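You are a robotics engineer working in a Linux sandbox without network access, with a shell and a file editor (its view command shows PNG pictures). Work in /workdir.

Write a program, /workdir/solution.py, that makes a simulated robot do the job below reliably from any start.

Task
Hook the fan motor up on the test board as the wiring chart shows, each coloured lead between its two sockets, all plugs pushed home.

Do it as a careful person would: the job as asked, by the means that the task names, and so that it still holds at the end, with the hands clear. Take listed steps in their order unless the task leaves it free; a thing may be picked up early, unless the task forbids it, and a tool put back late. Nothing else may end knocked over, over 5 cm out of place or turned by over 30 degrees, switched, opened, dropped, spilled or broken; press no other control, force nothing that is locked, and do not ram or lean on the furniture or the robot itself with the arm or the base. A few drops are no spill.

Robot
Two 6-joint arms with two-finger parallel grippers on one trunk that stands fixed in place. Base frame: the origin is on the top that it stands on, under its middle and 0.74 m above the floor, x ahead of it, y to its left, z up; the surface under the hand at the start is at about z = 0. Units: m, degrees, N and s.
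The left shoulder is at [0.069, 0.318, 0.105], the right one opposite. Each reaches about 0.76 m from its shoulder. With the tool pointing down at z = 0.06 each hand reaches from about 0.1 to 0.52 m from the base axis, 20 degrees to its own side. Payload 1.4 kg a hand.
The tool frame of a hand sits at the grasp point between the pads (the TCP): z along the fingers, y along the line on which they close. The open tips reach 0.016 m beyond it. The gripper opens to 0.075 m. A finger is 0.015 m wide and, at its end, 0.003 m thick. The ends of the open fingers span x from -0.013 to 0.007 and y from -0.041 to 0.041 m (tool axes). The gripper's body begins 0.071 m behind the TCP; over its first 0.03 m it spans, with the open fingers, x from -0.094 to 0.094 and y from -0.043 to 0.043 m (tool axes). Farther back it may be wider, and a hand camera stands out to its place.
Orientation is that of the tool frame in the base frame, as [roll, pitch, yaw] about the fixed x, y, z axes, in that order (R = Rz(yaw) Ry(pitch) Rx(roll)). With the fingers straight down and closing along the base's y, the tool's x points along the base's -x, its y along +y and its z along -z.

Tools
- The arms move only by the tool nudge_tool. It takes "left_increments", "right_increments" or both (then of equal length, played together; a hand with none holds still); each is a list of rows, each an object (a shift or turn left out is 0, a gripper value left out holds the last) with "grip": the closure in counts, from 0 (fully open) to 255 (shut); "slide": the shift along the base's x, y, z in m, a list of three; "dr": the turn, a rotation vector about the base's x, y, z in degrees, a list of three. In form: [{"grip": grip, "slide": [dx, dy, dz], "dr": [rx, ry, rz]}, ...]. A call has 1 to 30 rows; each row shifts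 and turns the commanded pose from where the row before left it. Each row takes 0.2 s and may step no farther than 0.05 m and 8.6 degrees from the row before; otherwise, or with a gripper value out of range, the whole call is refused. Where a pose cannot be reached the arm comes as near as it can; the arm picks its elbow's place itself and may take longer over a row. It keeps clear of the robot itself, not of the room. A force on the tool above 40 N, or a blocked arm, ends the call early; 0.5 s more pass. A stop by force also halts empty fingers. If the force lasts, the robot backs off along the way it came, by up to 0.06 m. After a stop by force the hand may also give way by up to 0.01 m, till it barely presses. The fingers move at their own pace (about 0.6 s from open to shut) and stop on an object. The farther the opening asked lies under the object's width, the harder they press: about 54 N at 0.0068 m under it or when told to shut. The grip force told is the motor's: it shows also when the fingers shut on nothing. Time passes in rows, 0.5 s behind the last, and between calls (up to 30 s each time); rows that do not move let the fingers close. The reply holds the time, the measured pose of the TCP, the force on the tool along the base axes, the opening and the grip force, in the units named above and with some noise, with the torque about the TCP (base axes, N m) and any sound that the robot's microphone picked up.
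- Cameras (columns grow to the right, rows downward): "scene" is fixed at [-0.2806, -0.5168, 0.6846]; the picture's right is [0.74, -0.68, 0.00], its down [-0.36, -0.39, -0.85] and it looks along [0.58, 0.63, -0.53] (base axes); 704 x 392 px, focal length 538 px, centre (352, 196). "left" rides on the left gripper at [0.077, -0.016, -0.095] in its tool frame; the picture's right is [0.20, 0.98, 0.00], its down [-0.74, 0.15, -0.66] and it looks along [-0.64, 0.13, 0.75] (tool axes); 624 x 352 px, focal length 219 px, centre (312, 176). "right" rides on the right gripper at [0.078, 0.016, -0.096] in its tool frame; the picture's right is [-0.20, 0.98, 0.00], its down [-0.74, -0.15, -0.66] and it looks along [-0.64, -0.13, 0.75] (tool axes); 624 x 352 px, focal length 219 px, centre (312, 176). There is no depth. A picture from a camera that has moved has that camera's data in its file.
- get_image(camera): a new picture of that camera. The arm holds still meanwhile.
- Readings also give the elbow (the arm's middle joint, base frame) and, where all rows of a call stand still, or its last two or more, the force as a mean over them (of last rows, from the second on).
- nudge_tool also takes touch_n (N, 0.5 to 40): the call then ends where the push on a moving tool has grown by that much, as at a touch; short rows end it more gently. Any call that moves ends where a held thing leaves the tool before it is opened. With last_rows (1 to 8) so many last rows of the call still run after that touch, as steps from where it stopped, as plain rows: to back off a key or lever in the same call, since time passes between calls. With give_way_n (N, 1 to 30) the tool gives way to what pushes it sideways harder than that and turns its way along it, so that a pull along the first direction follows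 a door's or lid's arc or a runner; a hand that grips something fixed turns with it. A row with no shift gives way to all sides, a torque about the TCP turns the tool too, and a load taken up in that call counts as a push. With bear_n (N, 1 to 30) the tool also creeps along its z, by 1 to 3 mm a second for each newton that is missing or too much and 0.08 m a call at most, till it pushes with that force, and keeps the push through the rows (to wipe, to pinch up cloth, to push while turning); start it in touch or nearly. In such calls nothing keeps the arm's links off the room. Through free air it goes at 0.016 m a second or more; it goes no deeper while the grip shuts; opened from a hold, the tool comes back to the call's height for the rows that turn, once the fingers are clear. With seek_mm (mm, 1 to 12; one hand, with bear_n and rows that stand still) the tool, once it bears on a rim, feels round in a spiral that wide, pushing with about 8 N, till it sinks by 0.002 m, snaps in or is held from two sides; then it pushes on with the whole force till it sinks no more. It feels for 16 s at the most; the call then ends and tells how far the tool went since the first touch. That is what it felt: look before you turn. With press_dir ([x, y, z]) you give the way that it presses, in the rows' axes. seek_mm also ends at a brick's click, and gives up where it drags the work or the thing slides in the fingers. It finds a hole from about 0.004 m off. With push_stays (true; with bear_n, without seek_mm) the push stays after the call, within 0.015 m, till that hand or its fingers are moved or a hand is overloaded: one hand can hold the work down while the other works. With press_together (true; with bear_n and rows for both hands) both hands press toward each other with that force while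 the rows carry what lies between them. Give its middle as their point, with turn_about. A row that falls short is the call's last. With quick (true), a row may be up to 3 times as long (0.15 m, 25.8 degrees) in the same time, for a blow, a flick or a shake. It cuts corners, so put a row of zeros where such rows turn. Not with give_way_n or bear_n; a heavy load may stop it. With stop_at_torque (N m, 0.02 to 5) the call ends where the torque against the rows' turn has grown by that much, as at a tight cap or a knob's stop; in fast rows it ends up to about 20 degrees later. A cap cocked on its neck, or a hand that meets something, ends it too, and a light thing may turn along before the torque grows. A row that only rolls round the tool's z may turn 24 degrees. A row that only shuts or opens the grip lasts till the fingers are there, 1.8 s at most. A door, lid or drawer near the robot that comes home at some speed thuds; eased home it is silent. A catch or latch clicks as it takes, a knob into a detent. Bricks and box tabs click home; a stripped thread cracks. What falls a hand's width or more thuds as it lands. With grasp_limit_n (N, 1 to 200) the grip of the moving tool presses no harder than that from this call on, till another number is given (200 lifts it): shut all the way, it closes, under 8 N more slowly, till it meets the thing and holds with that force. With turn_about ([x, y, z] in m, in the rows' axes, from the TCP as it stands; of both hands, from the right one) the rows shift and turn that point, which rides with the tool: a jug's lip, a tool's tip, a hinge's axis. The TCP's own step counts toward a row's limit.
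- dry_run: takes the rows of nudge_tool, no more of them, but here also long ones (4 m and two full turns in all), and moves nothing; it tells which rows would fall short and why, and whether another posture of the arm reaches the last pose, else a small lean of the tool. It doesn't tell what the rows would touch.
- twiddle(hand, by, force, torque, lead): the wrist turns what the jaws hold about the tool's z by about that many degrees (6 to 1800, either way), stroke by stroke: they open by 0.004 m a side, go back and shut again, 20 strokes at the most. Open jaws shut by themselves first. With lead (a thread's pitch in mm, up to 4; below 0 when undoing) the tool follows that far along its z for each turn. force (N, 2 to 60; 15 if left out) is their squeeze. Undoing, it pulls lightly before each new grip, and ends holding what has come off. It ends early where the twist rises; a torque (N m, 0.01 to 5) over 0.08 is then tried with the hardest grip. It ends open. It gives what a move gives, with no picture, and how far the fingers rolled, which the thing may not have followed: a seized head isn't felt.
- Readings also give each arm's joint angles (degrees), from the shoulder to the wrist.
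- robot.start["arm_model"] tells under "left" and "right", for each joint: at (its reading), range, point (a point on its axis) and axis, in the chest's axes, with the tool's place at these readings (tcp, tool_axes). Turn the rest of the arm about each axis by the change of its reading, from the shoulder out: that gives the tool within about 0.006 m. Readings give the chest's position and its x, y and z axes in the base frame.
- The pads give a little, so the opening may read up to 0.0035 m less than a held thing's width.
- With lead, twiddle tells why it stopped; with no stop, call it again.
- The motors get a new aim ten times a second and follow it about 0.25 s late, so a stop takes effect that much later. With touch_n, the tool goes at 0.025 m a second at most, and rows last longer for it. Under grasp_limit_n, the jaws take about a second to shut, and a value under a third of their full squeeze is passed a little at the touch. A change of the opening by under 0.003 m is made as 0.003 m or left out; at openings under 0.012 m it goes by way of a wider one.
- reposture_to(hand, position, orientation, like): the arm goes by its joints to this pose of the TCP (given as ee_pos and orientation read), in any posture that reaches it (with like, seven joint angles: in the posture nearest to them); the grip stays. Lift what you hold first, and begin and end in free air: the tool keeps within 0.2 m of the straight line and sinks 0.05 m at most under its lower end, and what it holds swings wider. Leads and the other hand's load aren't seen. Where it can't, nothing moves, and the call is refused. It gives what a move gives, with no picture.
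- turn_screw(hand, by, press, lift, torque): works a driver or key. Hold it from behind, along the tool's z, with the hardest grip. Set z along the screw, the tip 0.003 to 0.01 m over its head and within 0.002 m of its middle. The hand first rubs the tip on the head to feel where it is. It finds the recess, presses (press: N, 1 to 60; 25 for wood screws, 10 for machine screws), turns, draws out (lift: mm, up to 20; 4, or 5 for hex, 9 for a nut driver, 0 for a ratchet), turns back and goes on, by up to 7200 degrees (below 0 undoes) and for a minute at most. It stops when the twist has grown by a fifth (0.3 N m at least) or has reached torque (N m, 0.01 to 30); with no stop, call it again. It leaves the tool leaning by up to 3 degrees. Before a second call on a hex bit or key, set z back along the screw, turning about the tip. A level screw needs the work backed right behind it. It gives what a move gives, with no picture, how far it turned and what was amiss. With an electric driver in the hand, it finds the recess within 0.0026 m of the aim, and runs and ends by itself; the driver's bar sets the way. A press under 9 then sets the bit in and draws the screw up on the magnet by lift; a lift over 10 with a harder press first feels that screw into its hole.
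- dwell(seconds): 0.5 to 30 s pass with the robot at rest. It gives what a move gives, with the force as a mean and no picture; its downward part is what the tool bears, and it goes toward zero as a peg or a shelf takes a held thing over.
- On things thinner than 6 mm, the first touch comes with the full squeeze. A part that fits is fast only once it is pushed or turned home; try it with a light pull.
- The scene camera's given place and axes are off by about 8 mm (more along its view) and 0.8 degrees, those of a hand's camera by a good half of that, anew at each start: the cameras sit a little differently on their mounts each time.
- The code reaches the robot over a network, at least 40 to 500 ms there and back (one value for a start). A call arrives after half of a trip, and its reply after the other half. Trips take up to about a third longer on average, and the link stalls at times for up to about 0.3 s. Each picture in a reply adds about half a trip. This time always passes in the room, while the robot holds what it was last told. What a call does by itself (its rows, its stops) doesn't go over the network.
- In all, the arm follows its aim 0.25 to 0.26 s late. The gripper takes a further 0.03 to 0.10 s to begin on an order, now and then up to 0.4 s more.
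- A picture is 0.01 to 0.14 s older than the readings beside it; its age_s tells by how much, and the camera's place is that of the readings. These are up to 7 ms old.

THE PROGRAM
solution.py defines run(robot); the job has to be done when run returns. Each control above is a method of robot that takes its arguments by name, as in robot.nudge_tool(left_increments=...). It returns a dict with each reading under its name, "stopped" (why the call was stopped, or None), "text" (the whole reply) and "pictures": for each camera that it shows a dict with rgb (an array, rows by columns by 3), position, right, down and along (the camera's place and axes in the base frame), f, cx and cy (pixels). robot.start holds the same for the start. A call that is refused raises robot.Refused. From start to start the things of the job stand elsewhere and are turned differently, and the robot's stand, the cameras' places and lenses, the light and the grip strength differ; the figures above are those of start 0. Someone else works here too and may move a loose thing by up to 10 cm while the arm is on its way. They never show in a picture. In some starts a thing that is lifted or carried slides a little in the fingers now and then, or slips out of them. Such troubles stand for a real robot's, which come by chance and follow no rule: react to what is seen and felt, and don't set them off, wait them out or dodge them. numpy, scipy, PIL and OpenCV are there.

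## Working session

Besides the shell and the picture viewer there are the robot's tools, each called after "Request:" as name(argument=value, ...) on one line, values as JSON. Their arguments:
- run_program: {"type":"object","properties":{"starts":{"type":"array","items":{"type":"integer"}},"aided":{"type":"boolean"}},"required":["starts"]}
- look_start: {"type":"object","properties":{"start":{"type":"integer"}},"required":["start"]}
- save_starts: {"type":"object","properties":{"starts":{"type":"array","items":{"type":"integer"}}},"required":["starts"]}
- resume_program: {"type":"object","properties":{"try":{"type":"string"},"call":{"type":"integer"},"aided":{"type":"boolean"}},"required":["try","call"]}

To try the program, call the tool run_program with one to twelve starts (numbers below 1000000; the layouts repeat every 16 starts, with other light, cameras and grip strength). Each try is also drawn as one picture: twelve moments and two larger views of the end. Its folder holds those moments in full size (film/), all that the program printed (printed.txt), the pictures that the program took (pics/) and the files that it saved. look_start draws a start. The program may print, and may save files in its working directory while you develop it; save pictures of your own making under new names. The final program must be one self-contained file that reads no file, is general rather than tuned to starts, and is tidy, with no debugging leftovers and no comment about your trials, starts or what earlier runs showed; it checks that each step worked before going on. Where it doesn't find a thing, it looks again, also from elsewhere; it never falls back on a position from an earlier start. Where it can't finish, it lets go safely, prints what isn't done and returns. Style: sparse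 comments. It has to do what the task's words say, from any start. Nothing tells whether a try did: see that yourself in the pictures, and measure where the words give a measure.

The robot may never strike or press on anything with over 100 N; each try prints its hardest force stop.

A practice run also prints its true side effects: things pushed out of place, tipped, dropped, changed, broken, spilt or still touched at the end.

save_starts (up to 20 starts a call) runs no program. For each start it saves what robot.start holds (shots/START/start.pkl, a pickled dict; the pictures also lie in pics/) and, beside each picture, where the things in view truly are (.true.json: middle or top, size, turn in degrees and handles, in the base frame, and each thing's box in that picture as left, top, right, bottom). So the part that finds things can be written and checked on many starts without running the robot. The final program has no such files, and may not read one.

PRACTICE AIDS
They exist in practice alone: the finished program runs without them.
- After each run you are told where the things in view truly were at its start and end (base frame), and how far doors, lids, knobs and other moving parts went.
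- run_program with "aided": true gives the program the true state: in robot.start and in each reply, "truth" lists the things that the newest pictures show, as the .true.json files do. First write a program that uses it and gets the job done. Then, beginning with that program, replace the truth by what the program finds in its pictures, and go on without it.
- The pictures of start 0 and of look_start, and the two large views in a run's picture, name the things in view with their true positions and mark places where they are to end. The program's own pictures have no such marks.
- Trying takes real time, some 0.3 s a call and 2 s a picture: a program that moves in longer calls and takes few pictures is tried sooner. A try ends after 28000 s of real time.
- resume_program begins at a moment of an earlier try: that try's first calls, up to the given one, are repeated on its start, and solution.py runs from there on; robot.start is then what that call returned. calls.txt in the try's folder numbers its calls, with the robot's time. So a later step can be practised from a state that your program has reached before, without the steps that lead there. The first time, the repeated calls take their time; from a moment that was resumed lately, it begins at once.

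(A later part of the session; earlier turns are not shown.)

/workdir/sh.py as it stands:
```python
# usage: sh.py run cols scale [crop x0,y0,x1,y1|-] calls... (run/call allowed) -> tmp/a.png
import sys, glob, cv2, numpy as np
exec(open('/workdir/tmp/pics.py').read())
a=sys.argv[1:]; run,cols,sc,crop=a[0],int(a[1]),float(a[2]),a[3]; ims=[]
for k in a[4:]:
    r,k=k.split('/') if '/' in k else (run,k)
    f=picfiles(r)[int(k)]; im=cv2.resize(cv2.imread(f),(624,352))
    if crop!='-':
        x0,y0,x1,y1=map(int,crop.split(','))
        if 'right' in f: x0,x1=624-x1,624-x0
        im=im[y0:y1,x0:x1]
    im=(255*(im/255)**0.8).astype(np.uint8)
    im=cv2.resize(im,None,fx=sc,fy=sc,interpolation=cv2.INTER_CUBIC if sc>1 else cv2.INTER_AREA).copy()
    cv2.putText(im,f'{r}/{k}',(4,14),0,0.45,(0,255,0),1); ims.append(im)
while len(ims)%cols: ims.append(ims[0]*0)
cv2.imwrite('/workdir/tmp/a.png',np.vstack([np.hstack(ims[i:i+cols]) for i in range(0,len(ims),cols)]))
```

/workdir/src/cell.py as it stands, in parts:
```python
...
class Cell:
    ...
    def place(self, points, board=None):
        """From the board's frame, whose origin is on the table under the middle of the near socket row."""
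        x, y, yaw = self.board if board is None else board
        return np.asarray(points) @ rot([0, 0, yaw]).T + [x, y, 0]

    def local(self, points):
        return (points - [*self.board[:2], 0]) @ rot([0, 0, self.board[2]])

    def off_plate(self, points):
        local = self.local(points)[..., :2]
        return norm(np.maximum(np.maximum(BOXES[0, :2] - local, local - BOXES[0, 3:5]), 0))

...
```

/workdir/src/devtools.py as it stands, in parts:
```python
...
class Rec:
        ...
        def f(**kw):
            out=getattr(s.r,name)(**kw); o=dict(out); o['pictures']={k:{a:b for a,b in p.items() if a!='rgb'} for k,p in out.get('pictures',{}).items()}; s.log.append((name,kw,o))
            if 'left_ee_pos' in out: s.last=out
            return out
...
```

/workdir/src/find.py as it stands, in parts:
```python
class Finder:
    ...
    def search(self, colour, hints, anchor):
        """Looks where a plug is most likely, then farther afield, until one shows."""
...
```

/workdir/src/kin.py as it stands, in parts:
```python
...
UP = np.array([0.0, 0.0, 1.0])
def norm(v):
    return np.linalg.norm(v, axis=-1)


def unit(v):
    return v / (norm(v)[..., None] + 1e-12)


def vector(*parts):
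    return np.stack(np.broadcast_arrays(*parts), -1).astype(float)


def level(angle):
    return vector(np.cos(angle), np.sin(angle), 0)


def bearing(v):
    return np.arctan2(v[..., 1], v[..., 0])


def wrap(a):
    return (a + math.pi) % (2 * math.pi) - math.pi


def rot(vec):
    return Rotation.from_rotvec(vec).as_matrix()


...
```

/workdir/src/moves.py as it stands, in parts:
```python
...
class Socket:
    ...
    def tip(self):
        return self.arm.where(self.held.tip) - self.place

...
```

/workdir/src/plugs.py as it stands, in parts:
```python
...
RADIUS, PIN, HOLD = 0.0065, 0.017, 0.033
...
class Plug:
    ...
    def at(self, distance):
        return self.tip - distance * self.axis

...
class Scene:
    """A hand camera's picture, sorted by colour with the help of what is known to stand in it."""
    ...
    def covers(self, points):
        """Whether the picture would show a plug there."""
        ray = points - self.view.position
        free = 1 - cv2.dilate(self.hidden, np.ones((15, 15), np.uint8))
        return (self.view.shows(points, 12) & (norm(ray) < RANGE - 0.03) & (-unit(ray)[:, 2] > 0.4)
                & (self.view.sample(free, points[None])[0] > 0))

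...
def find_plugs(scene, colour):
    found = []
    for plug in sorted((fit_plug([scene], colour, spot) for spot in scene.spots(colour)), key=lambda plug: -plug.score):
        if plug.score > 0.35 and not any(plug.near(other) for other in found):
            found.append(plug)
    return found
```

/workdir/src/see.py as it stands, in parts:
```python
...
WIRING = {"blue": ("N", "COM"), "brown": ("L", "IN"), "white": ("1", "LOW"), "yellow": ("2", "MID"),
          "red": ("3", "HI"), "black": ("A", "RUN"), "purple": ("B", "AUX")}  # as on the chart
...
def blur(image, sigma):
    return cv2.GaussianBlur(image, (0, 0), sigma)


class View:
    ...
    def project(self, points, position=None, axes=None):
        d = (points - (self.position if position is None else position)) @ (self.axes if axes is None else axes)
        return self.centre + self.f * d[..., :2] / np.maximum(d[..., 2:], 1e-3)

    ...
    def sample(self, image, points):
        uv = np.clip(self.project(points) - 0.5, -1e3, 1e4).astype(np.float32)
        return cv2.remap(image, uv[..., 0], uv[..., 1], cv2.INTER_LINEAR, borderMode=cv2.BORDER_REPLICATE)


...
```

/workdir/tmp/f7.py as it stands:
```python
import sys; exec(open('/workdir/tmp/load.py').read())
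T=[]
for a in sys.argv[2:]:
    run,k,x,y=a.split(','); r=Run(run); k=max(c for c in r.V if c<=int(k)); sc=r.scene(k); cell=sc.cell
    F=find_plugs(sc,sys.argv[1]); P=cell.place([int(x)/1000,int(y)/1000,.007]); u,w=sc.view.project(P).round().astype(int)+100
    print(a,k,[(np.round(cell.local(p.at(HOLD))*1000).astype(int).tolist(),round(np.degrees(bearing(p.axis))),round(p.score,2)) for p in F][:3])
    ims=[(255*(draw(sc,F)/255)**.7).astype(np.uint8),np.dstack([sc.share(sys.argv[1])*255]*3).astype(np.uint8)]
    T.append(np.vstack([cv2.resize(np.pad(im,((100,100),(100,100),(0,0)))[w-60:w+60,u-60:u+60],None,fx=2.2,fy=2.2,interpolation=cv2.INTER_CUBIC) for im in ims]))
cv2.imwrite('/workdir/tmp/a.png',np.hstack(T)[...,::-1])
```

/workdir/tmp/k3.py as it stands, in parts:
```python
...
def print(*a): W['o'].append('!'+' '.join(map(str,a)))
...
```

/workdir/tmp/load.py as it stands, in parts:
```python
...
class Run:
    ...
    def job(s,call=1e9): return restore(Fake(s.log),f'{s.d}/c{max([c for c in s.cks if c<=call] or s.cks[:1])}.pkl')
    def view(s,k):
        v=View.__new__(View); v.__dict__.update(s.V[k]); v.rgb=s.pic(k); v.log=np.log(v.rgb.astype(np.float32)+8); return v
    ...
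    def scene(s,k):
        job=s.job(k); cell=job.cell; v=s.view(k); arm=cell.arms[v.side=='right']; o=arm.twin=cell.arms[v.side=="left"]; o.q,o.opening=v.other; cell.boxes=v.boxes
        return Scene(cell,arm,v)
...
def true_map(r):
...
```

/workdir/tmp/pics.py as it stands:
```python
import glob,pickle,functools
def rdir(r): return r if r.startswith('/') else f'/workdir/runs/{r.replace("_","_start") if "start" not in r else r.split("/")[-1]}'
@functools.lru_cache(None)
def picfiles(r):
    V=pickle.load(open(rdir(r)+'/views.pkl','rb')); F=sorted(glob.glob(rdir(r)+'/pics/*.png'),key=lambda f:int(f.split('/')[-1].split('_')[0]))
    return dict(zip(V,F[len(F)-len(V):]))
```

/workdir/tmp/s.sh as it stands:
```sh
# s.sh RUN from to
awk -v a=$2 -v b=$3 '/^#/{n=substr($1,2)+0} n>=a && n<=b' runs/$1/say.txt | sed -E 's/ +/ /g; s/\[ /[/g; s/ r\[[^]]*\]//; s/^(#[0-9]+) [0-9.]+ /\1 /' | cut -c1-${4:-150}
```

View /workdir/tmp/a.png

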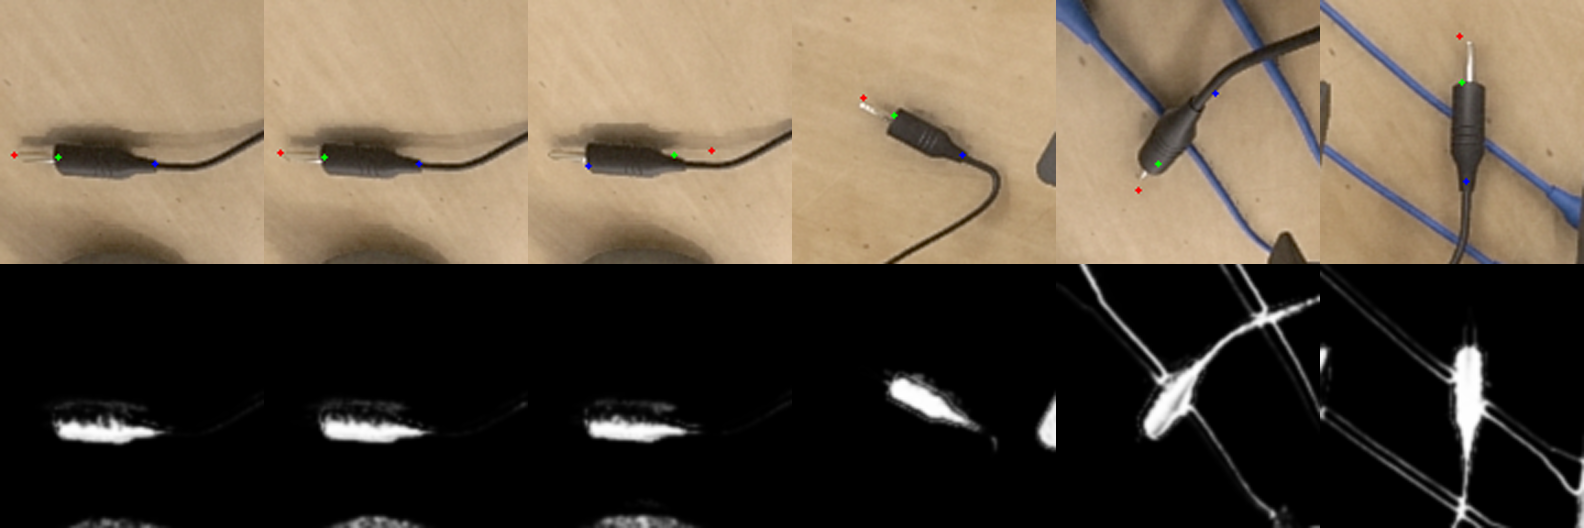

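```bash
cd /workdir && python3 - <<'E'
import json,glob
for n in (9,12,1):
    print(n,[(f.split('/')[-1][4:9],len(j:=json.load(open(f))) if 1 else 0) for f in glob.glob(f'shots/{n}/pics/*.true.json')], type(j))
j=j if isinstance(j,list) else list(j.values())[0]
print(j[1] if isinstance(j,list) else j)
import pickle; L=pickle.load(open('runs/030_start140/log.pkl','rb')); print(L[0][2]['truth'][1])
E
cat tmp/d11.py | head -20; cat dev.py
```

```text
9 [('scene', 2), ('right', 2), ('left.', 2)] <class 'dict'>
12 [('scene', 2), ('right', 2), ('left.', 2)] <class 'dict'>
1 [('scene', 2), ('right', 2), ('left.', 2)] <class 'dict'>
0.0
{'name': 'brown banana plug', 'centre': [0.322, 0.497, 0.007], 'size': [0.013, 0.013, 0.055], 'yaw': -12.0, 'tilt': 90, 'foot_top_z': [0.0, 0.013]}
# where the loose plug truly was at fetch failures
exec(open('/workdir/tmp/load.py').read())
for d in sorted(glob.glob(f'/workdir/runs/{sys.argv[1]}*')):
    r=Run(d); tm=true_map(r); cell=r.job().cell; E=r.E; out=[]; prev=''
    for i,e in enumerate(E):
        if e['kind']=='setback' and e['where'] in('fetch','take') and 'out of reach' not in e['why']:
            kind='UNSEEN' if 'sight' in e['why'] else 'NOWAY' if 'no way' in e['why'] else 'GONE' if 'where it' in e['why'] else 'MISS' if 'shut' in e['why'] else 'FORCE'
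            pos=None; ks=[e['call']-3-j for j in range(8)] if kind=='MISS' else sorted(range(max(0,e['call']-12),min(len(r.log),e['call']+4)),key=lambda k:abs(k-e['call']))
            for k in ks:
                T=[t for t in r.log[k][2].get('truth',[]) if t['name']==e['colour']+' banana plug' and not(abs(t['centre'][2]-.058)<.003 and min(t['tilt'],180-t['tilt'])<3)]
                if T: pos=' '.join('(%.0f %.0f %.0f t%d)'%(*cell.local(tm(t['centre']))*1e3,t['tilt']) for t in T); break
            tk=E[i-1]['plug'].replace('yaw ','y').replace('pitch ','p') if E[i-1]['kind']=='take' else ''
            op=' op%.1f'%(min(r.log[e['call']-1][2].get(s+'_opening',1) for s in('left','right'))*1e3) if kind=='MISS' else ''
            out.append(f"{e['call']}{e['colour'][:3]} {prev}>{kind} {' '.join(tk.split())}{op} {pos or ''}"); prev=''
        elif e['kind']=='setback': prev='drop' if 'held thing' in e['why'] else prev
        elif e['kind']=='put_down': prev='put'
        elif e['kind']=='note' and e['text'].startswith('lay'): prev=' '.join(e['text'].split())
    print(d[-3:],cell.board[:2].round(2),'; '.join(out))
import pickle, json, glob, os, sys
exec(open('/workdir/src/kin.py').read())
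np.set_printoptions(precision=4,suppress=True,linewidth=160)
def loadpic(f):
    f=f[:-4] if f.endswith('.png') else f
    d=json.load(open(f+'.json')); d={k:(np.array(v) if isinstance(v,list) else v) for k,v in d.items()}
    d['rgb']=cv2.imread(f+'.png')[...,::-1].copy(); return d
def proj(p,X):
    d=np.asarray(X)-p['position']; z=d@p['along']
    return np.stack([p['cx']+p['f']*(d@p['right'])/z,p['cy']+p['f']*(d@p['down'])/z],-1)
def rect(p,z,x0,x1,y0,y1,res):
    xs=np.arange(x1,x0,-res); ys=np.arange(y1,y0,-res)
    X=np.stack(np.broadcast_arrays(xs[:,None],ys[None,:],z),-1)
    uv=(proj(p,X)-0.5).astype(np.float32)
    uv[(X-p['position'])@p['along']<0.01]=-10
    return cv2.remap(p['rgb'],uv[...,0],uv[...,1],cv2.INTER_CUBIC)
def save(f,im): cv2.imwrite(f,np.ascontiguousarray(im[...,::-1]))
def grid(ims,cols):
    ims=list(ims)
    while len(ims)%cols: ims.append(ims[0]*0)
    return np.vstack([np.hstack(ims[i:i+cols]) for i in range(0,len(ims),cols)])
def loadsrc(*names):
    for n in names: exec(open(f'/workdir/src/{n}.py').read(),globals())
class Fake:
    Refused=Exception
    def __init__(s,log): s.start=log[0][2]; s.log=log
def viewof(arm,pic):
    arm.robot=type('R',(),{'get_image':lambda s,camera:{'pictures':{camera:pic}}})()
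    return arm.look()
```

```bash
cd /workdir && cat > tmp/h0.py <<'E'
import sys,re; exec(open('/workdir/tmp/load.py').read())
out=[]
for d in sorted(glob.glob('/workdir/runs/030_start*')):
    n=int(d.split('start')[-1]); r=Run(f'030_{n}'); cell=r.job().cell; M=true_map(r)
    first=[t for f in glob.glob(f'/workdir/shots/{n%16}/pics/*.true.json') for v in json.load(open(f)).values() if isinstance(v,list) for t in v if t['name']=='black banana plug']
    first=list({tuple(t['centre']):t for t in first}.values())
    tb=min([e['call'] for e in r.E if e['kind']=='take' and e['colour'] in('black','brown','white')]+[1e9])
    for k,V in r.V.items():
        if not re.search('search|fetch',V['who']): continue
        T=[t for t in r.log[k][2].get('truth',[]) if t['name'].endswith('plug')]
        if k<=tb and not any('black' in t['name'] for t in T): T+=first
        L=[dict(c=t['name'].split()[0],p=M(t['centre']),yaw=math.radians(t['yaw']),flat=abs(t['tilt']-90)<12 and t['centre'][2]<.021,sure=False) for t in T]
        for i,e in enumerate(r.E):
            if e['kind']=='take' and e['call']>=k>max(f['call'] for f in r.E[:i] if f['kind']=='connect'):
                nxt=[]
                for f in r.E[i:]:
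                    if f['kind']=='connect': break
                    nxt.append(f['kind'])
                if 'seated' in nxt:
                    x=list(map(float,re.findall(r'-?[\d.]+',e['plug']))); p=cell.place(np.array(x[:3])/1000)+.0055*level(math.radians(x[3]))
                    same=[l for l in L if l['c']==e['colour'] and norm(l['p']-p)<.008]
                    if same: same[0].update(sure=True,yaw=same[0]['yaw']+math.pi*(math.cos(same[0]['yaw']-math.radians(x[3]))<0))
                    elif e['colour'] in('black','purple'): L.append(dict(c=e['colour'],p=p,yaw=math.radians(x[3]),flat=True,sure=True,own=True))
        for kk,x,y,yaw in {145:[(161,-73,-261,-144),(165,-73,-261,-144),(169,-73,-261,-144),(181,-140,-322,-87)],140:[(151,-240,-114,156),(154,-240,-114,156),(159,-240,-114,156),(231,-210,-79,-102)]}.get(n,[]):
            if kk==k: L.append(dict(c='black',p=cell.place([x/1e3,y/1e3,.007])+.0055*level(math.radians(yaw)),yaw=math.radians(yaw),flat=True,sure=True,own=True))
        out.append((r.r,k,V['colour'],L))
pickle.dump(out,open('/workdir/keep/loose030.pkl','wb'))
import collections; print(len(out),collections.Counter(l['c'] for o in out for l in o[3] if l['flat']))
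E
python3 tmp/h0.py
cat > tmp/h1.py <<'E'
import sys,time; exec(open('/workdir/tmp/load.py').read())
from multiprocessing import Pool
if len(sys.argv)>1: exec(open(sys.argv[1]).read())
D=pickle.load(open('/workdir/keep/loose030.pkl','rb')); R=functools.lru_cache(1)(Run)
def one(o):
    run,k,col,L=o; sc=R(run).scene(k); out=[]
    for c in {col}|({'black'} if k%2 else {list(WIRING)[k%7]}):
        t0=time.process_time(); F=find_plugs(sc,c); out.append(('t',time.process_time()-t0)); mine=[l for l in L if l['c']==c]
        for l in mine:
            if l['flat'] and sc.covers(l['p']+np.c_[[-.015,.015]]*level(l['yaw'])).all():
                f=min(F,key=lambda f:norm(f.at(.0275)-l['p']),default=None)
                if f is None or norm(f.at(.0275)-l['p'])>.02: out.append(('p',c,run,k,0,0,0,0,l)); continue
                dy=wrap(bearing(f.axis)-l['yaw']); e=(f.at(.0275)-l['p'])@rot(bearing(f.axis)*UP)*1000
                out.append(('p',c,run,k,f.score,e[0],e[1],np.degrees(dy if l['sure'] else wrap(2*dy)/2),l))
        if c in('black','purple') and not mine: continue
        for f in F:
            if all(norm(f.at(.0275)-l['p'])>(.05 if c in('black','purple') else .025) for l in mine): out.append(('f',c,run,k,f.score-.3*(sc.cell.off_plate(f.at(HOLD))==0),np.round(1000*sc.cell.local(f.at(HOLD))).tolist()))
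    return out
with Pool(2) as p: O=[x for o in p.map(one,D,20) for x in o]
pickle.dump(O,open('/workdir/tmp/h1.pkl','wb')); print('cpu %.2f'%np.mean([o[1] for o in O if o[0]=='t']))
for c in WIRING:
    A=np.array([o[4:8] for o in O if o[:2]==('p',c)]); ok=A[:,0]>0; F=sorted(round(o[4],2) for o in O if o[:2]==('f',c))[::-1]
    print(c[:3],len(A),'miss',(~ok).sum(),'score',np.percentile(A[ok,0],[2,10,50]).round(2),'flip',((abs(A[:,3])>90)|(A[:,1]>8)).sum(),'along',np.percentile(A[ok,1],[10,50,90]).round(1),'across',np.percentile(abs(A[ok,2]),[50,90]).round(1),'yaw',np.percentile(abs(A[ok,3]),[50,90]).round(1),'false',np.array(F[:6]))
E
time OMP_NUM_THREADS=1 python3 tmp/h1.py
```

```text
540 Counter({'blue': 799, 'brown': 694, 'white': 649, 'yellow': 542, 'red': 489, 'black': 138, 'purple': 49})
cpu 0.11
blu 78 miss 0 score [0.43 0.72 0.85] flip 10 along [-2.4 -0.9  0.9] across [0.9 2.3] yaw [89.1 90. ] false [0.45 0.43 0.24 0.17 0.13 0.12]
bro 56 miss 0 score [0.78 0.8  0.89] flip 5 along [-1.9 -0.6  0.9] across [0.8 1.9] yaw [89.1 90. ] false [0.47 0.41 0.41 0.39 0.38 0.37]
whi 56 miss 0 score [0.55 0.8  0.9 ] flip 8 along [-2.9 -0.2  1.8] across [0.8 3.9] yaw [89.  90.1] false [0.44 0.44 0.4  0.39 0.39 0.37]
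yel 114 miss 0 score [0.57 0.69 0.85] flip 8 along [-2.1 -0.2  2.1] across [ 0.8 12.8] yaw [89. 90.] false [0.51 0.49 0.46 0.44 0.44 0.42]
red 50 miss 0 score [0.8  0.85 0.92] flip 7 along [-2.2 -0.7  0.3] across [0.8 1.6] yaw [89.1 90.2] false [0.48 0.21 0.16 0.14 0.13 0.07]
bla 79 miss 0 score [0.44 0.5  0.64] flip 8 along [-2.  -0.1  3.2] across [0.7 2.3] yaw [ 1.1 89.9] false [0.76 0.66 0.58 0.55 0.49 0.49]
pur 41 miss 0 score [0.83 0.88 0.92] flip 0 along [-1.7  0.   0.5] across [0.2 1.7] yaw [0.3 0.8] false [0.95 0.94 0.83 0.5  0.22 0.15]
real	1m23.187s
user	2m35.519s
sys	0m2.069s
```

```bash
cd /workdir && sed -i "s/yaw=math.radians(t\['yaw'\])/yaw=math.radians(t['yaw']+90)/" tmp/h0.py && python3 tmp/h0.py >/dev/null && OMP_NUM_THREADS=1 python3 tmp/h1.py; cat > tmp/m1.py <<'E'
OUTLINE = np.array([[s, side * t, ns, side * nt, w] for side in (-1, 1) for s, t, ns, nt, w in
                    [(s, .0063, 0, 1, 1) for s in (0.02, 0.025, 0.03, 0.035, 0.04)]
                    + [(PIN, 0.0037, -1, 0, 1), (PIN, 0.005, -0.9, 0.3, 1), (0.0445, 0.005, 0.4, 0.9, 1),
                       (0.049, 0.0035, 0.15, 1, 1), (0.054, 0.0029, 0.1, 1, 0.8), (0.06, 0.0018, 0, 1, 0.6), (0.066, 0.0018, 0, 1, 0.4)]])
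EW=float(os.environ.get('EW',.5))
def edge_map(self):
    if not hasattr(self,'edges'):
        rgb=cv2.resize(np.sqrt(self.view.rgb.astype(np.float32)+8),None,fx=2,fy=2,interpolation=cv2.INTER_CUBIC)
        gv,gu=np.gradient(blur(rgb,1.0),axis=(0,1)); J=np.dstack([(gu*gu).sum(2),(gu*gv).sum(2),(gv*gv).sum(2)])
        self.edges=J/(cv2.dilate(J[...,0]+J[...,2],np.ones((9,9)))+.02)[...,None]
    return self.edges
def match(self, image, tip, axis, width=1.0):
        ray = tip - 0.03 * axis - self.view.position
        side = unit(np.cross(axis, ray))
        back = np.cross(side, unit(ray))
        s, t, ns, nt, weight = OUTLINE.T
        bulge = abs((unit(ray) * axis).sum(-1, keepdims=True)) * np.sqrt(RADIUS ** 2 - t ** 2) * (ns < 0)
        edge = tip[:, None] - s[:, None] * axis[:, None] + t[:, None] * side[:, None] - bulge[..., None] * back[:, None]
        rough=width>1
        width = width * np.maximum(1.3 * norm(ray) / self.view.f, 0.0014)[:, None, None]
        step = width * (ns[:, None] * back[:, None] + nt[:, None] * side[:, None])
        inner, outer = self.view.sample(image, edge - step), self.view.sample(image, edge + step)
        a=np.nan_to_num(inner - outer) @ weight / weight.sum()
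        if rough or EW==0: return a
        uv=self.view.project(edge); n=unit(self.view.project(edge+step)-uv); uv=np.clip(2*uv-.5,-1e3,1e4).astype(np.float32)
        J=cv2.remap(edge_map(self),uv[...,0],uv[...,1],cv2.INTER_LINEAR)
        e=(J*vector(n[...,0]**2,2*n[...,0]*n[...,1],n[...,1]**2)).sum(-1)*np.isfinite(inner+outer)
        return (1-EW)*a+EW*(e@weight/weight.sum())*np.clip(a/.25,0,1)
Scene.match=match
CONTRAST={"black": 0.85, "brown": 0.95}
E
EW=0 OMP_NUM_THREADS=1 python3 tmp/h1.py tmp/m1.py;  EW=.6 OMP_NUM_THREADS=1 python3 tmp/h1.py tmp/m1.py
```

```text
cpu 0.11
blu 82 miss 0 score [0.44 0.71 0.85] flip 2 along [-2.4 -0.8  0.8] across [0.9 2.4] yaw [0.9 6. ] false [0.45 0.43 0.24 0.17 0.13 0.12]
bro 57 miss 0 score [0.78 0.81 0.89] flip 0 along [-1.9 -0.6  1. ] across [0.8 2. ] yaw [0.9 5.3] false [0.47 0.41 0.39 0.38 0.38 0.37]
whi 59 miss 0 score [0.55 0.77 0.9 ] flip 1 along [-2.9 -0.2  1.7] across [0.7 3.8] yaw [1.2 8.4] false [0.44 0.44 0.4  0.39 0.39 0.37]
yel 115 miss 0 score [0.61 0.7  0.85] flip 0 along [-2.1 -0.4  1.8] across [ 0.8 12.8] yaw [ 1.  21.4] false [0.51 0.49 0.46 0.44 0.44 0.42]
red 55 miss 0 score [0.82 0.87 0.92] flip 0 along [-2.  -0.6  0.3] across [0.8 1.7] yaw [ 0.7 10.1] false [0.48 0.21 0.16 0.14 0.14 0.07]
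bla 76 miss 0 score [0.44 0.49 0.64] flip 6 along [-1.4 -0.   3.3] across [0.7 2.3] yaw [ 0.6 16.4] false [0.76 0.66 0.56 0.55 0.49 0.49]
pur 41 miss 0 score [0.83 0.88 0.92] flip 0 along [-1.8  0.   0.5] across [0.2 1.7] yaw [0.3 0.8] false [0.95 0.94 0.83 0.5  0.22 0.15]
cpu 0.12
blu 82 miss 0 score [0.54 0.81 0.9 ] flip 0 along [-2.5 -1.3  0.4] across [0.9 2.4] yaw [0.9 5.1] false [0.44 0.24 0.2  0.17 0.17 0.15]
bro 57 miss 0 score [0.77 0.8  0.88] flip 0 along [-2.3 -0.9  0.4] across [0.7 2. ] yaw [1. 5.] false [0.47 0.41 0.41 0.37 0.37 0.18]
whi 59 miss 0 score [0.59 0.79 0.9 ] flip 0 along [-3.  -0.6  1. ] across [0.8 2.9] yaw [1.1 8.5] false [0.48 0.46 0.44 0.42 0.41 0.41]
yel 115 miss 0 score [0.57 0.63 0.81] flip 0 along [-2.9 -1.1  0.9] across [ 0.9 12.9] yaw [ 1.2 21.4] false [0.49 0.48 0.48 0.46 0.45 0.45]
red 55 miss 0 score [0.88 0.89 0.93] flip 0 along [-2.3 -1.   0.1] across [0.7 1.6] yaw [ 0.8 10.2] false [0.25 0.2  0.17 0.12 0.12 0.07]
bla 76 miss 0 score [0.44 0.5  0.64] flip 5 along [-2.1  0.1  3.1] across [1.  2.3] yaw [ 1.2 10.3] false [0.75 0.71 0.51 0.5  0.46 0.44]
pur 41 miss 0 score [0.85 0.88 0.93] flip 0 along [-2.  -0.4  0.3] across [0.3 1.7] yaw [0.3 0.8] false [0.95 0.93 0.83 0.5  0.49 0.43]
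cpu 0.16
blu 82 miss 0 score [0.55 0.66 0.77] flip 0 along [-2.2 -1.2  0.4] across [0.8 2. ] yaw [0.9 5.1] false [0.1  0.08 0.06]
bro 57 miss 0 score [0.61 0.63 0.75] flip 0 along [-2.3 -0.8  0.2] across [0.7 2.1] yaw [0.7 5.1] false [0.43 0.43 0.43 0.42 0.39 0.38]
whi 59 miss 0 score [0.5  0.65 0.72] flip 0 along [-3.4 -0.8  0.6] across [0.6 3.1] yaw [1.3 8.2] false [0.38 0.38 0.37 0.36 0.19 0.17]
yel 115 miss 0 score [0.54 0.58 0.67] flip 0 along [-2.8 -1.   1.2] across [ 0.8 12.9] yaw [ 1.  21.5] false [0.49 0.37 0.36 0.36 0.11 0.11]
red 55 miss 0 score [0.7  0.73 0.79] flip 0 along [-2.1 -1.2  0.1] across [0.7 1.5] yaw [ 0.7 10.3] false [0.1  0.07 0.06]
bla 76 miss 0 score [0.55 0.59 0.74] flip 1 along [-1.8 -0.1  1.9] across [1.  2.3] yaw [1.1 6.2] false [0.78 0.72 0.31 0.28 0.21 0.21]
pur 41 miss 0 score [0.63 0.69 0.76] flip 0 along [-2.  -0.5  0.2] across [0.3 1.8] yaw [0.3 0.9] false [0.83 0.75 0.65 0.38 0.15]
```

```bash
cd /workdir && python3 - <<'E'
import pickle,numpy as np
O=pickle.load(open('tmp/h1.pkl','rb'))
print([(o[1][:3],o[2][4:],o[3],round(o[4],2),o[5]) for o in O if o[0]=='f' and o[4]>.41])
print([(o[2][4:],o[3],round(o[6])) for o in O if o[0]=='p' and abs(o[6])>6])
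E
python3 tmp/f7.py yellow 030_143,257,162,-302 030_143,270,162,-308 030_143,286,162,-308 030_143,313,162,-312 030_143,327,162,-312 030_143,342,162,-312;  sh tmp/s.sh 030_start143 256 261 140;  sh tmp/s.sh 030_start143 270 274 140
```

```text
[('yel', '137', 261, np.float64(0.49), [-28.0, -218.0, 6.0]), ('bro', '139', 381, np.float64(0.43), [45.0, 203.0, 16.0]), ('pur', '141', 52, np.float64(0.75), [75.0, -273.0, 7.0]), ('pur', '144', 59, np.float64(0.83), [-77.0, -245.0, 7.0]), ('bla', '145', 350, np.float64(0.78), [65.0, -353.0, 6.0]), ('bro', '145', 911, np.float64(0.43), [-34.0, 202.0, 17.0]), ('pur', '146', 55, np.float64(0.65), [26.0, -397.0, 7.0]), ('bro', '147', 103, np.float64(0.43), [-37.0, 205.0, 14.0]), ('bro', '147', 103, np.float64(0.42), [133.0, 205.0, 14.0]), ('bla', '147', 382, np.float64(0.72), [71.0, 220.0, 8.0])]
[('143', 252, 15), ('143', 256, -14), ('143', 265, 13), ('143', 269, -13), ('143', 278, -13), ('143', 281, -13), ('143', 285, -13), ('143', 294, -14), ('143', 297, -14), ('143', 300, 14), ('143', 303, 13), ('143', 313, 15), ('143', 317, 14), ('143', 323, -16)]
030_143,257,162,-302 256 [([162, -302, 7], 11, 0.85)]
030_143,270,162,-308 269 [([161, -308, 7], 11, 0.74)]
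030_143,286,162,-308 285 [([160, -312, 7], 11, 0.72)]
030_143,313,162,-312 313 [([163, -302, 7], 7, 0.74)]
030_143,327,162,-312 327 [([162, -318, 7], 10, 0.7)]
030_143,342,162,-312 339 [([161, -298, 7], 3, 0.94), ([161, -323, 8], 7, 0.92)]
#256 look l fetch/look
 known yellow ['[162 -302 7] yaw 11 pitch 0 s0.85']
 plan [162 -302 7] yaw 11 pitch 0 s0.85 -> left cost 2.71 phi -45 open 0.035 to 2
#257 l fetch/take n7 p[155 -304 39] e[2. 0.4 10.1] F[0.9 -0.3 1.8] op 0.035 
#258 l fetch/take n5 p[155 -304 33] e[1.7 0.1 4.3] F[0. -0.1 1.7] op 0.035 
#259 l fetch/take n4 p[154 -303 16] e[4.8 -1. 12.9] F[0.2 0.4 6.5] op 0.035 
#260 l take/shut n0 p[154 -304 15] e[4.5 -2.1 12.9] F[1.6 -2. 6.5] op 0.0245 
#261 l take/shut n0 p[154 -306 16] e[5.1 -4.1 13.1] F[1.4 -0.9 2.8] op 0.0345 
SETBACK take the fingers did not shut on a plug
PRINT the fingers did not shut on a plug
===== yellow ['2', 'MID'] cpu 36
#270 l fetch/take n6 p[155 -308 36] e[2.1 1.2 6.1] F[8. -11.4 2.4] op 0.0345 
#271 l fetch/take n5 p[154 -310 36] e[1. -0.4 6. ] F[2.3 -3.7 2.1] op 0.0345 
#272 l fetch/take n4 p[153 -309 16] e[3.2 -1.9 12.6] F[3.9 -6.6 6.2] op 0.0345 
#273 l take/shut n0 p[152 -308 16] e[2.9 -1. 12.5] F[-2. 4.1 5.1] op 0.0245 
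#274 l take/shut n0 p[153 -310 16] e[3.3 -2.9 12.3] F[-3.5 3.8 3.6] op 0.0345 
SETBACK take the fingers did not shut on a plug
PRINT the fingers did not shut on a plug
===== yellow ['2', 'MID'] cpu 37
```

View /workdir/tmp/a.png

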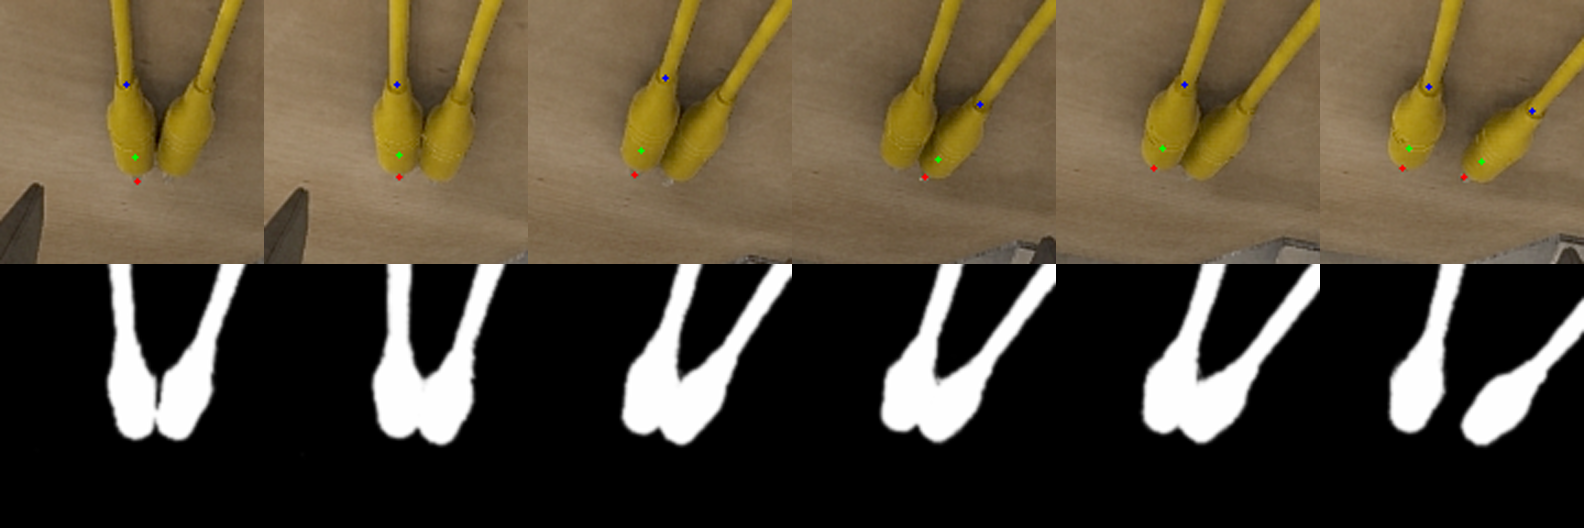

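```bash
cd /workdir; sh tmp/s.sh 030_start145 533 550 125 | grep -v "PRINT\|known"; sh tmp/s.sh 030_start145 1270 1298 125 | grep -v "PRINT\|known\|shove"; python3 sh.py 030_145 3 0.8 - 185 156 $(grep -o "^#\(55[0-9]\|20[0-9]\|128[0-9]\|130[0-9]\) look" runs/030_start145/say.txt | tr -d '#' | cut -d' ' -f1 | head -7)
```

```text
#533 r fetch/take n7 p[-7 -216 36] e[-1.6 -2.1 2.5] F[0.3 0.1 2.1] op 0.0269 ['stops so far: 1, the hardest at 40 N']
#534 r fetch/take n4 p[-7 -215 15] e[-0.2 1.6 2.7] F[2.3 0.6 5.8] op 0.0267 ['stops so far: 1, the hardest at 40 N']
#535 r take/shut n0 p[-6 -214 15] e[0.7 2.3 2.2] F[1.2 -0.1 2.5] op 0.0126 ['stops so far: 1, the hardest at 40 N']
#539 r travel/arm_run n2 p[-107 -251 39] e[4.6 7.6 3.8] F[0.8 0.1 -3.4] op 0.0124 ['stops so far: 1, the hardest at 40 N']
#539 r put_down/carry/travel n39 p[-107 -251 39] e[4.6 7.6 3.8] F[0.8 0.1 -3.4] op 0.0124 ['stops so far: 1, the hardest at 4
SETBACK put_down something holds the right hand back
#544 r travel/arm_run n2 p[-107 -245 41] e[3.7 8.6 4.1] F[2.7 1.1 -0.8] op 0.0124 ['stops so far: 1, the hardest at 40 N']
#544 r put_down/carry/travel n30 p[-107 -245 41] e[3.7 8.6 4.1] F[2.7 1.1 -0.8] op 0.0124 ['stops so far: 1, the hardest at 4
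SETBACK put_down something holds the right hand back
#545 r recover/untangle n12 p[-83 -129 122] e[0.5 2.9 -2. ] F[-2.7 -1. -0.3] op 0.075 ['stops so far: 1, the hardest at 40 N'
#546 r recover/untangle n6 p[-74 -188 155] e[0.2 1.1 -4. ] F[-3.8 0.1 -0.9] op 0.075 ['stops so far: 1, the hardest at 40 N']
#548 r recover/untangle n16 p[10 -112 202] e[1.7 -0.5 -0.9] F[-4.1 -0.4 -0.9] op 0.075 ['stops so far: 1, the hardest at 40 N
#550 r recover/untangle n23 p[-24 -130 207] e[-0.6 1.1 -3.4] F[-0.2 1. 1.3] op 0.075 ['stops so far: 1, the hardest at 40 N']
===== red ['HI'] cpu 103
SETBACK pull the right arm stopped: stopped in row 6 (right hand): the held thing left the tool; the commanded pose is now th
#1272 r let_go/release/release n1 p[131 -45 149] e[0.9 -0.3 5.4] F[-2.4 -2.3 -1.4] op 0.0 tip[18.1 27.5 63.1] ['stops so far:
#1273 r let_go/release/release n0 p[131 -45 148] e[0.8 -0.3 5.3] F[-2.9 -4.6 -2.6] op 0.026 tip[18.1 27.5 63. ] ['stops so fa
#1276 r recover/let_go n3 p[126 -67 180] e[2. 1.6 -5.4] F[-0.8 -0.5 -2.4] op 0.026 ['stops so far: 1, the hardest at 40 N']
===== FREE black
 FACE 45 outlet 1 mate at 32
#1277 r travel/park/travel n13 p[142 -529 412] e[-2.9 0.8 3.7] F[4.2 1.8 7.1] op 0.026 ['stops so far: 1, the hardest at 40 N
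#1281 l grasp/travel n32 p[-11 -129 122] e[0.7 1.2 2.5] F[3.2 -4.5 3.1] op 0.0262 ['stops so far: 1, the hardest at 40 N']
#1282 look l grasp/sight
#1283 l take_seated/grasp n7 p[-6 -121 75] e[-1.3 1.3 3.7] F[-0.4 -1.9 4.8] op 0.026 ['stops so far: 1, the hardest at 40 N']
#1284 l grasp/shut n0 p[-5 -123 74] e[-0.1 -0.2 3.3] F[-1.2 0.7 3. ] op 0.0118 ['stops so far: 1, the hardest at 40 N']
#1290 l pull/pull n1 p[-4 -122 116] e[1.1 0.9 -1. ] F[-2.7 3.1 -0.9] op 0.0118 tip[0.9 0.9 24. ] ['stops so far: 1, the harde
#1291 l hoist/travel n7 p[-28 -161 248] e[-0.1 0.5 -2.2] F[1.7 -4. 4.6] op 0.0118 ['stops so far: 1, the hardest at 40 N']
#1293 l hoist/arm_run n1 p[-7 -140 418] e[6. 2.2 -8.5] F[2.2 -1.3 6.1] op 0.0118 ['stops so far: 1, the hardest at 40 N']
#1293 l lay_out/hoist n25 p[-7 -140 418] e[6. 2.2 -8.5] F[2.2 -1.3 6.1] op 0.0118 ['stops so far: 1, the hardest at 40 N']
SETBACK hoist something holds the left hand back
#1297 l travel/arm_run n4 p[-77 249 32] e[4.5 -19. 1.4] F[3.4 -0.8 1.2] op 0.0118 ['stops so far: 1, the hardest at 40 N']
#1297 l put_down/carry/travel n27 p[-77 249 32] e[4.5 -19. 1.4] F[3.4 -0.8 1.2] op 0.0118 ['stops so far: 1, the hardest at 4
SETBACK put_down something holds the left hand back
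#1298 l recover/untangle n13 p[34 102 163] e[-1. 0.6 0.2] F[0.2 -0.3 1.9] op 0.075 ['stops so far: 1, the hardest at 40 N']
```

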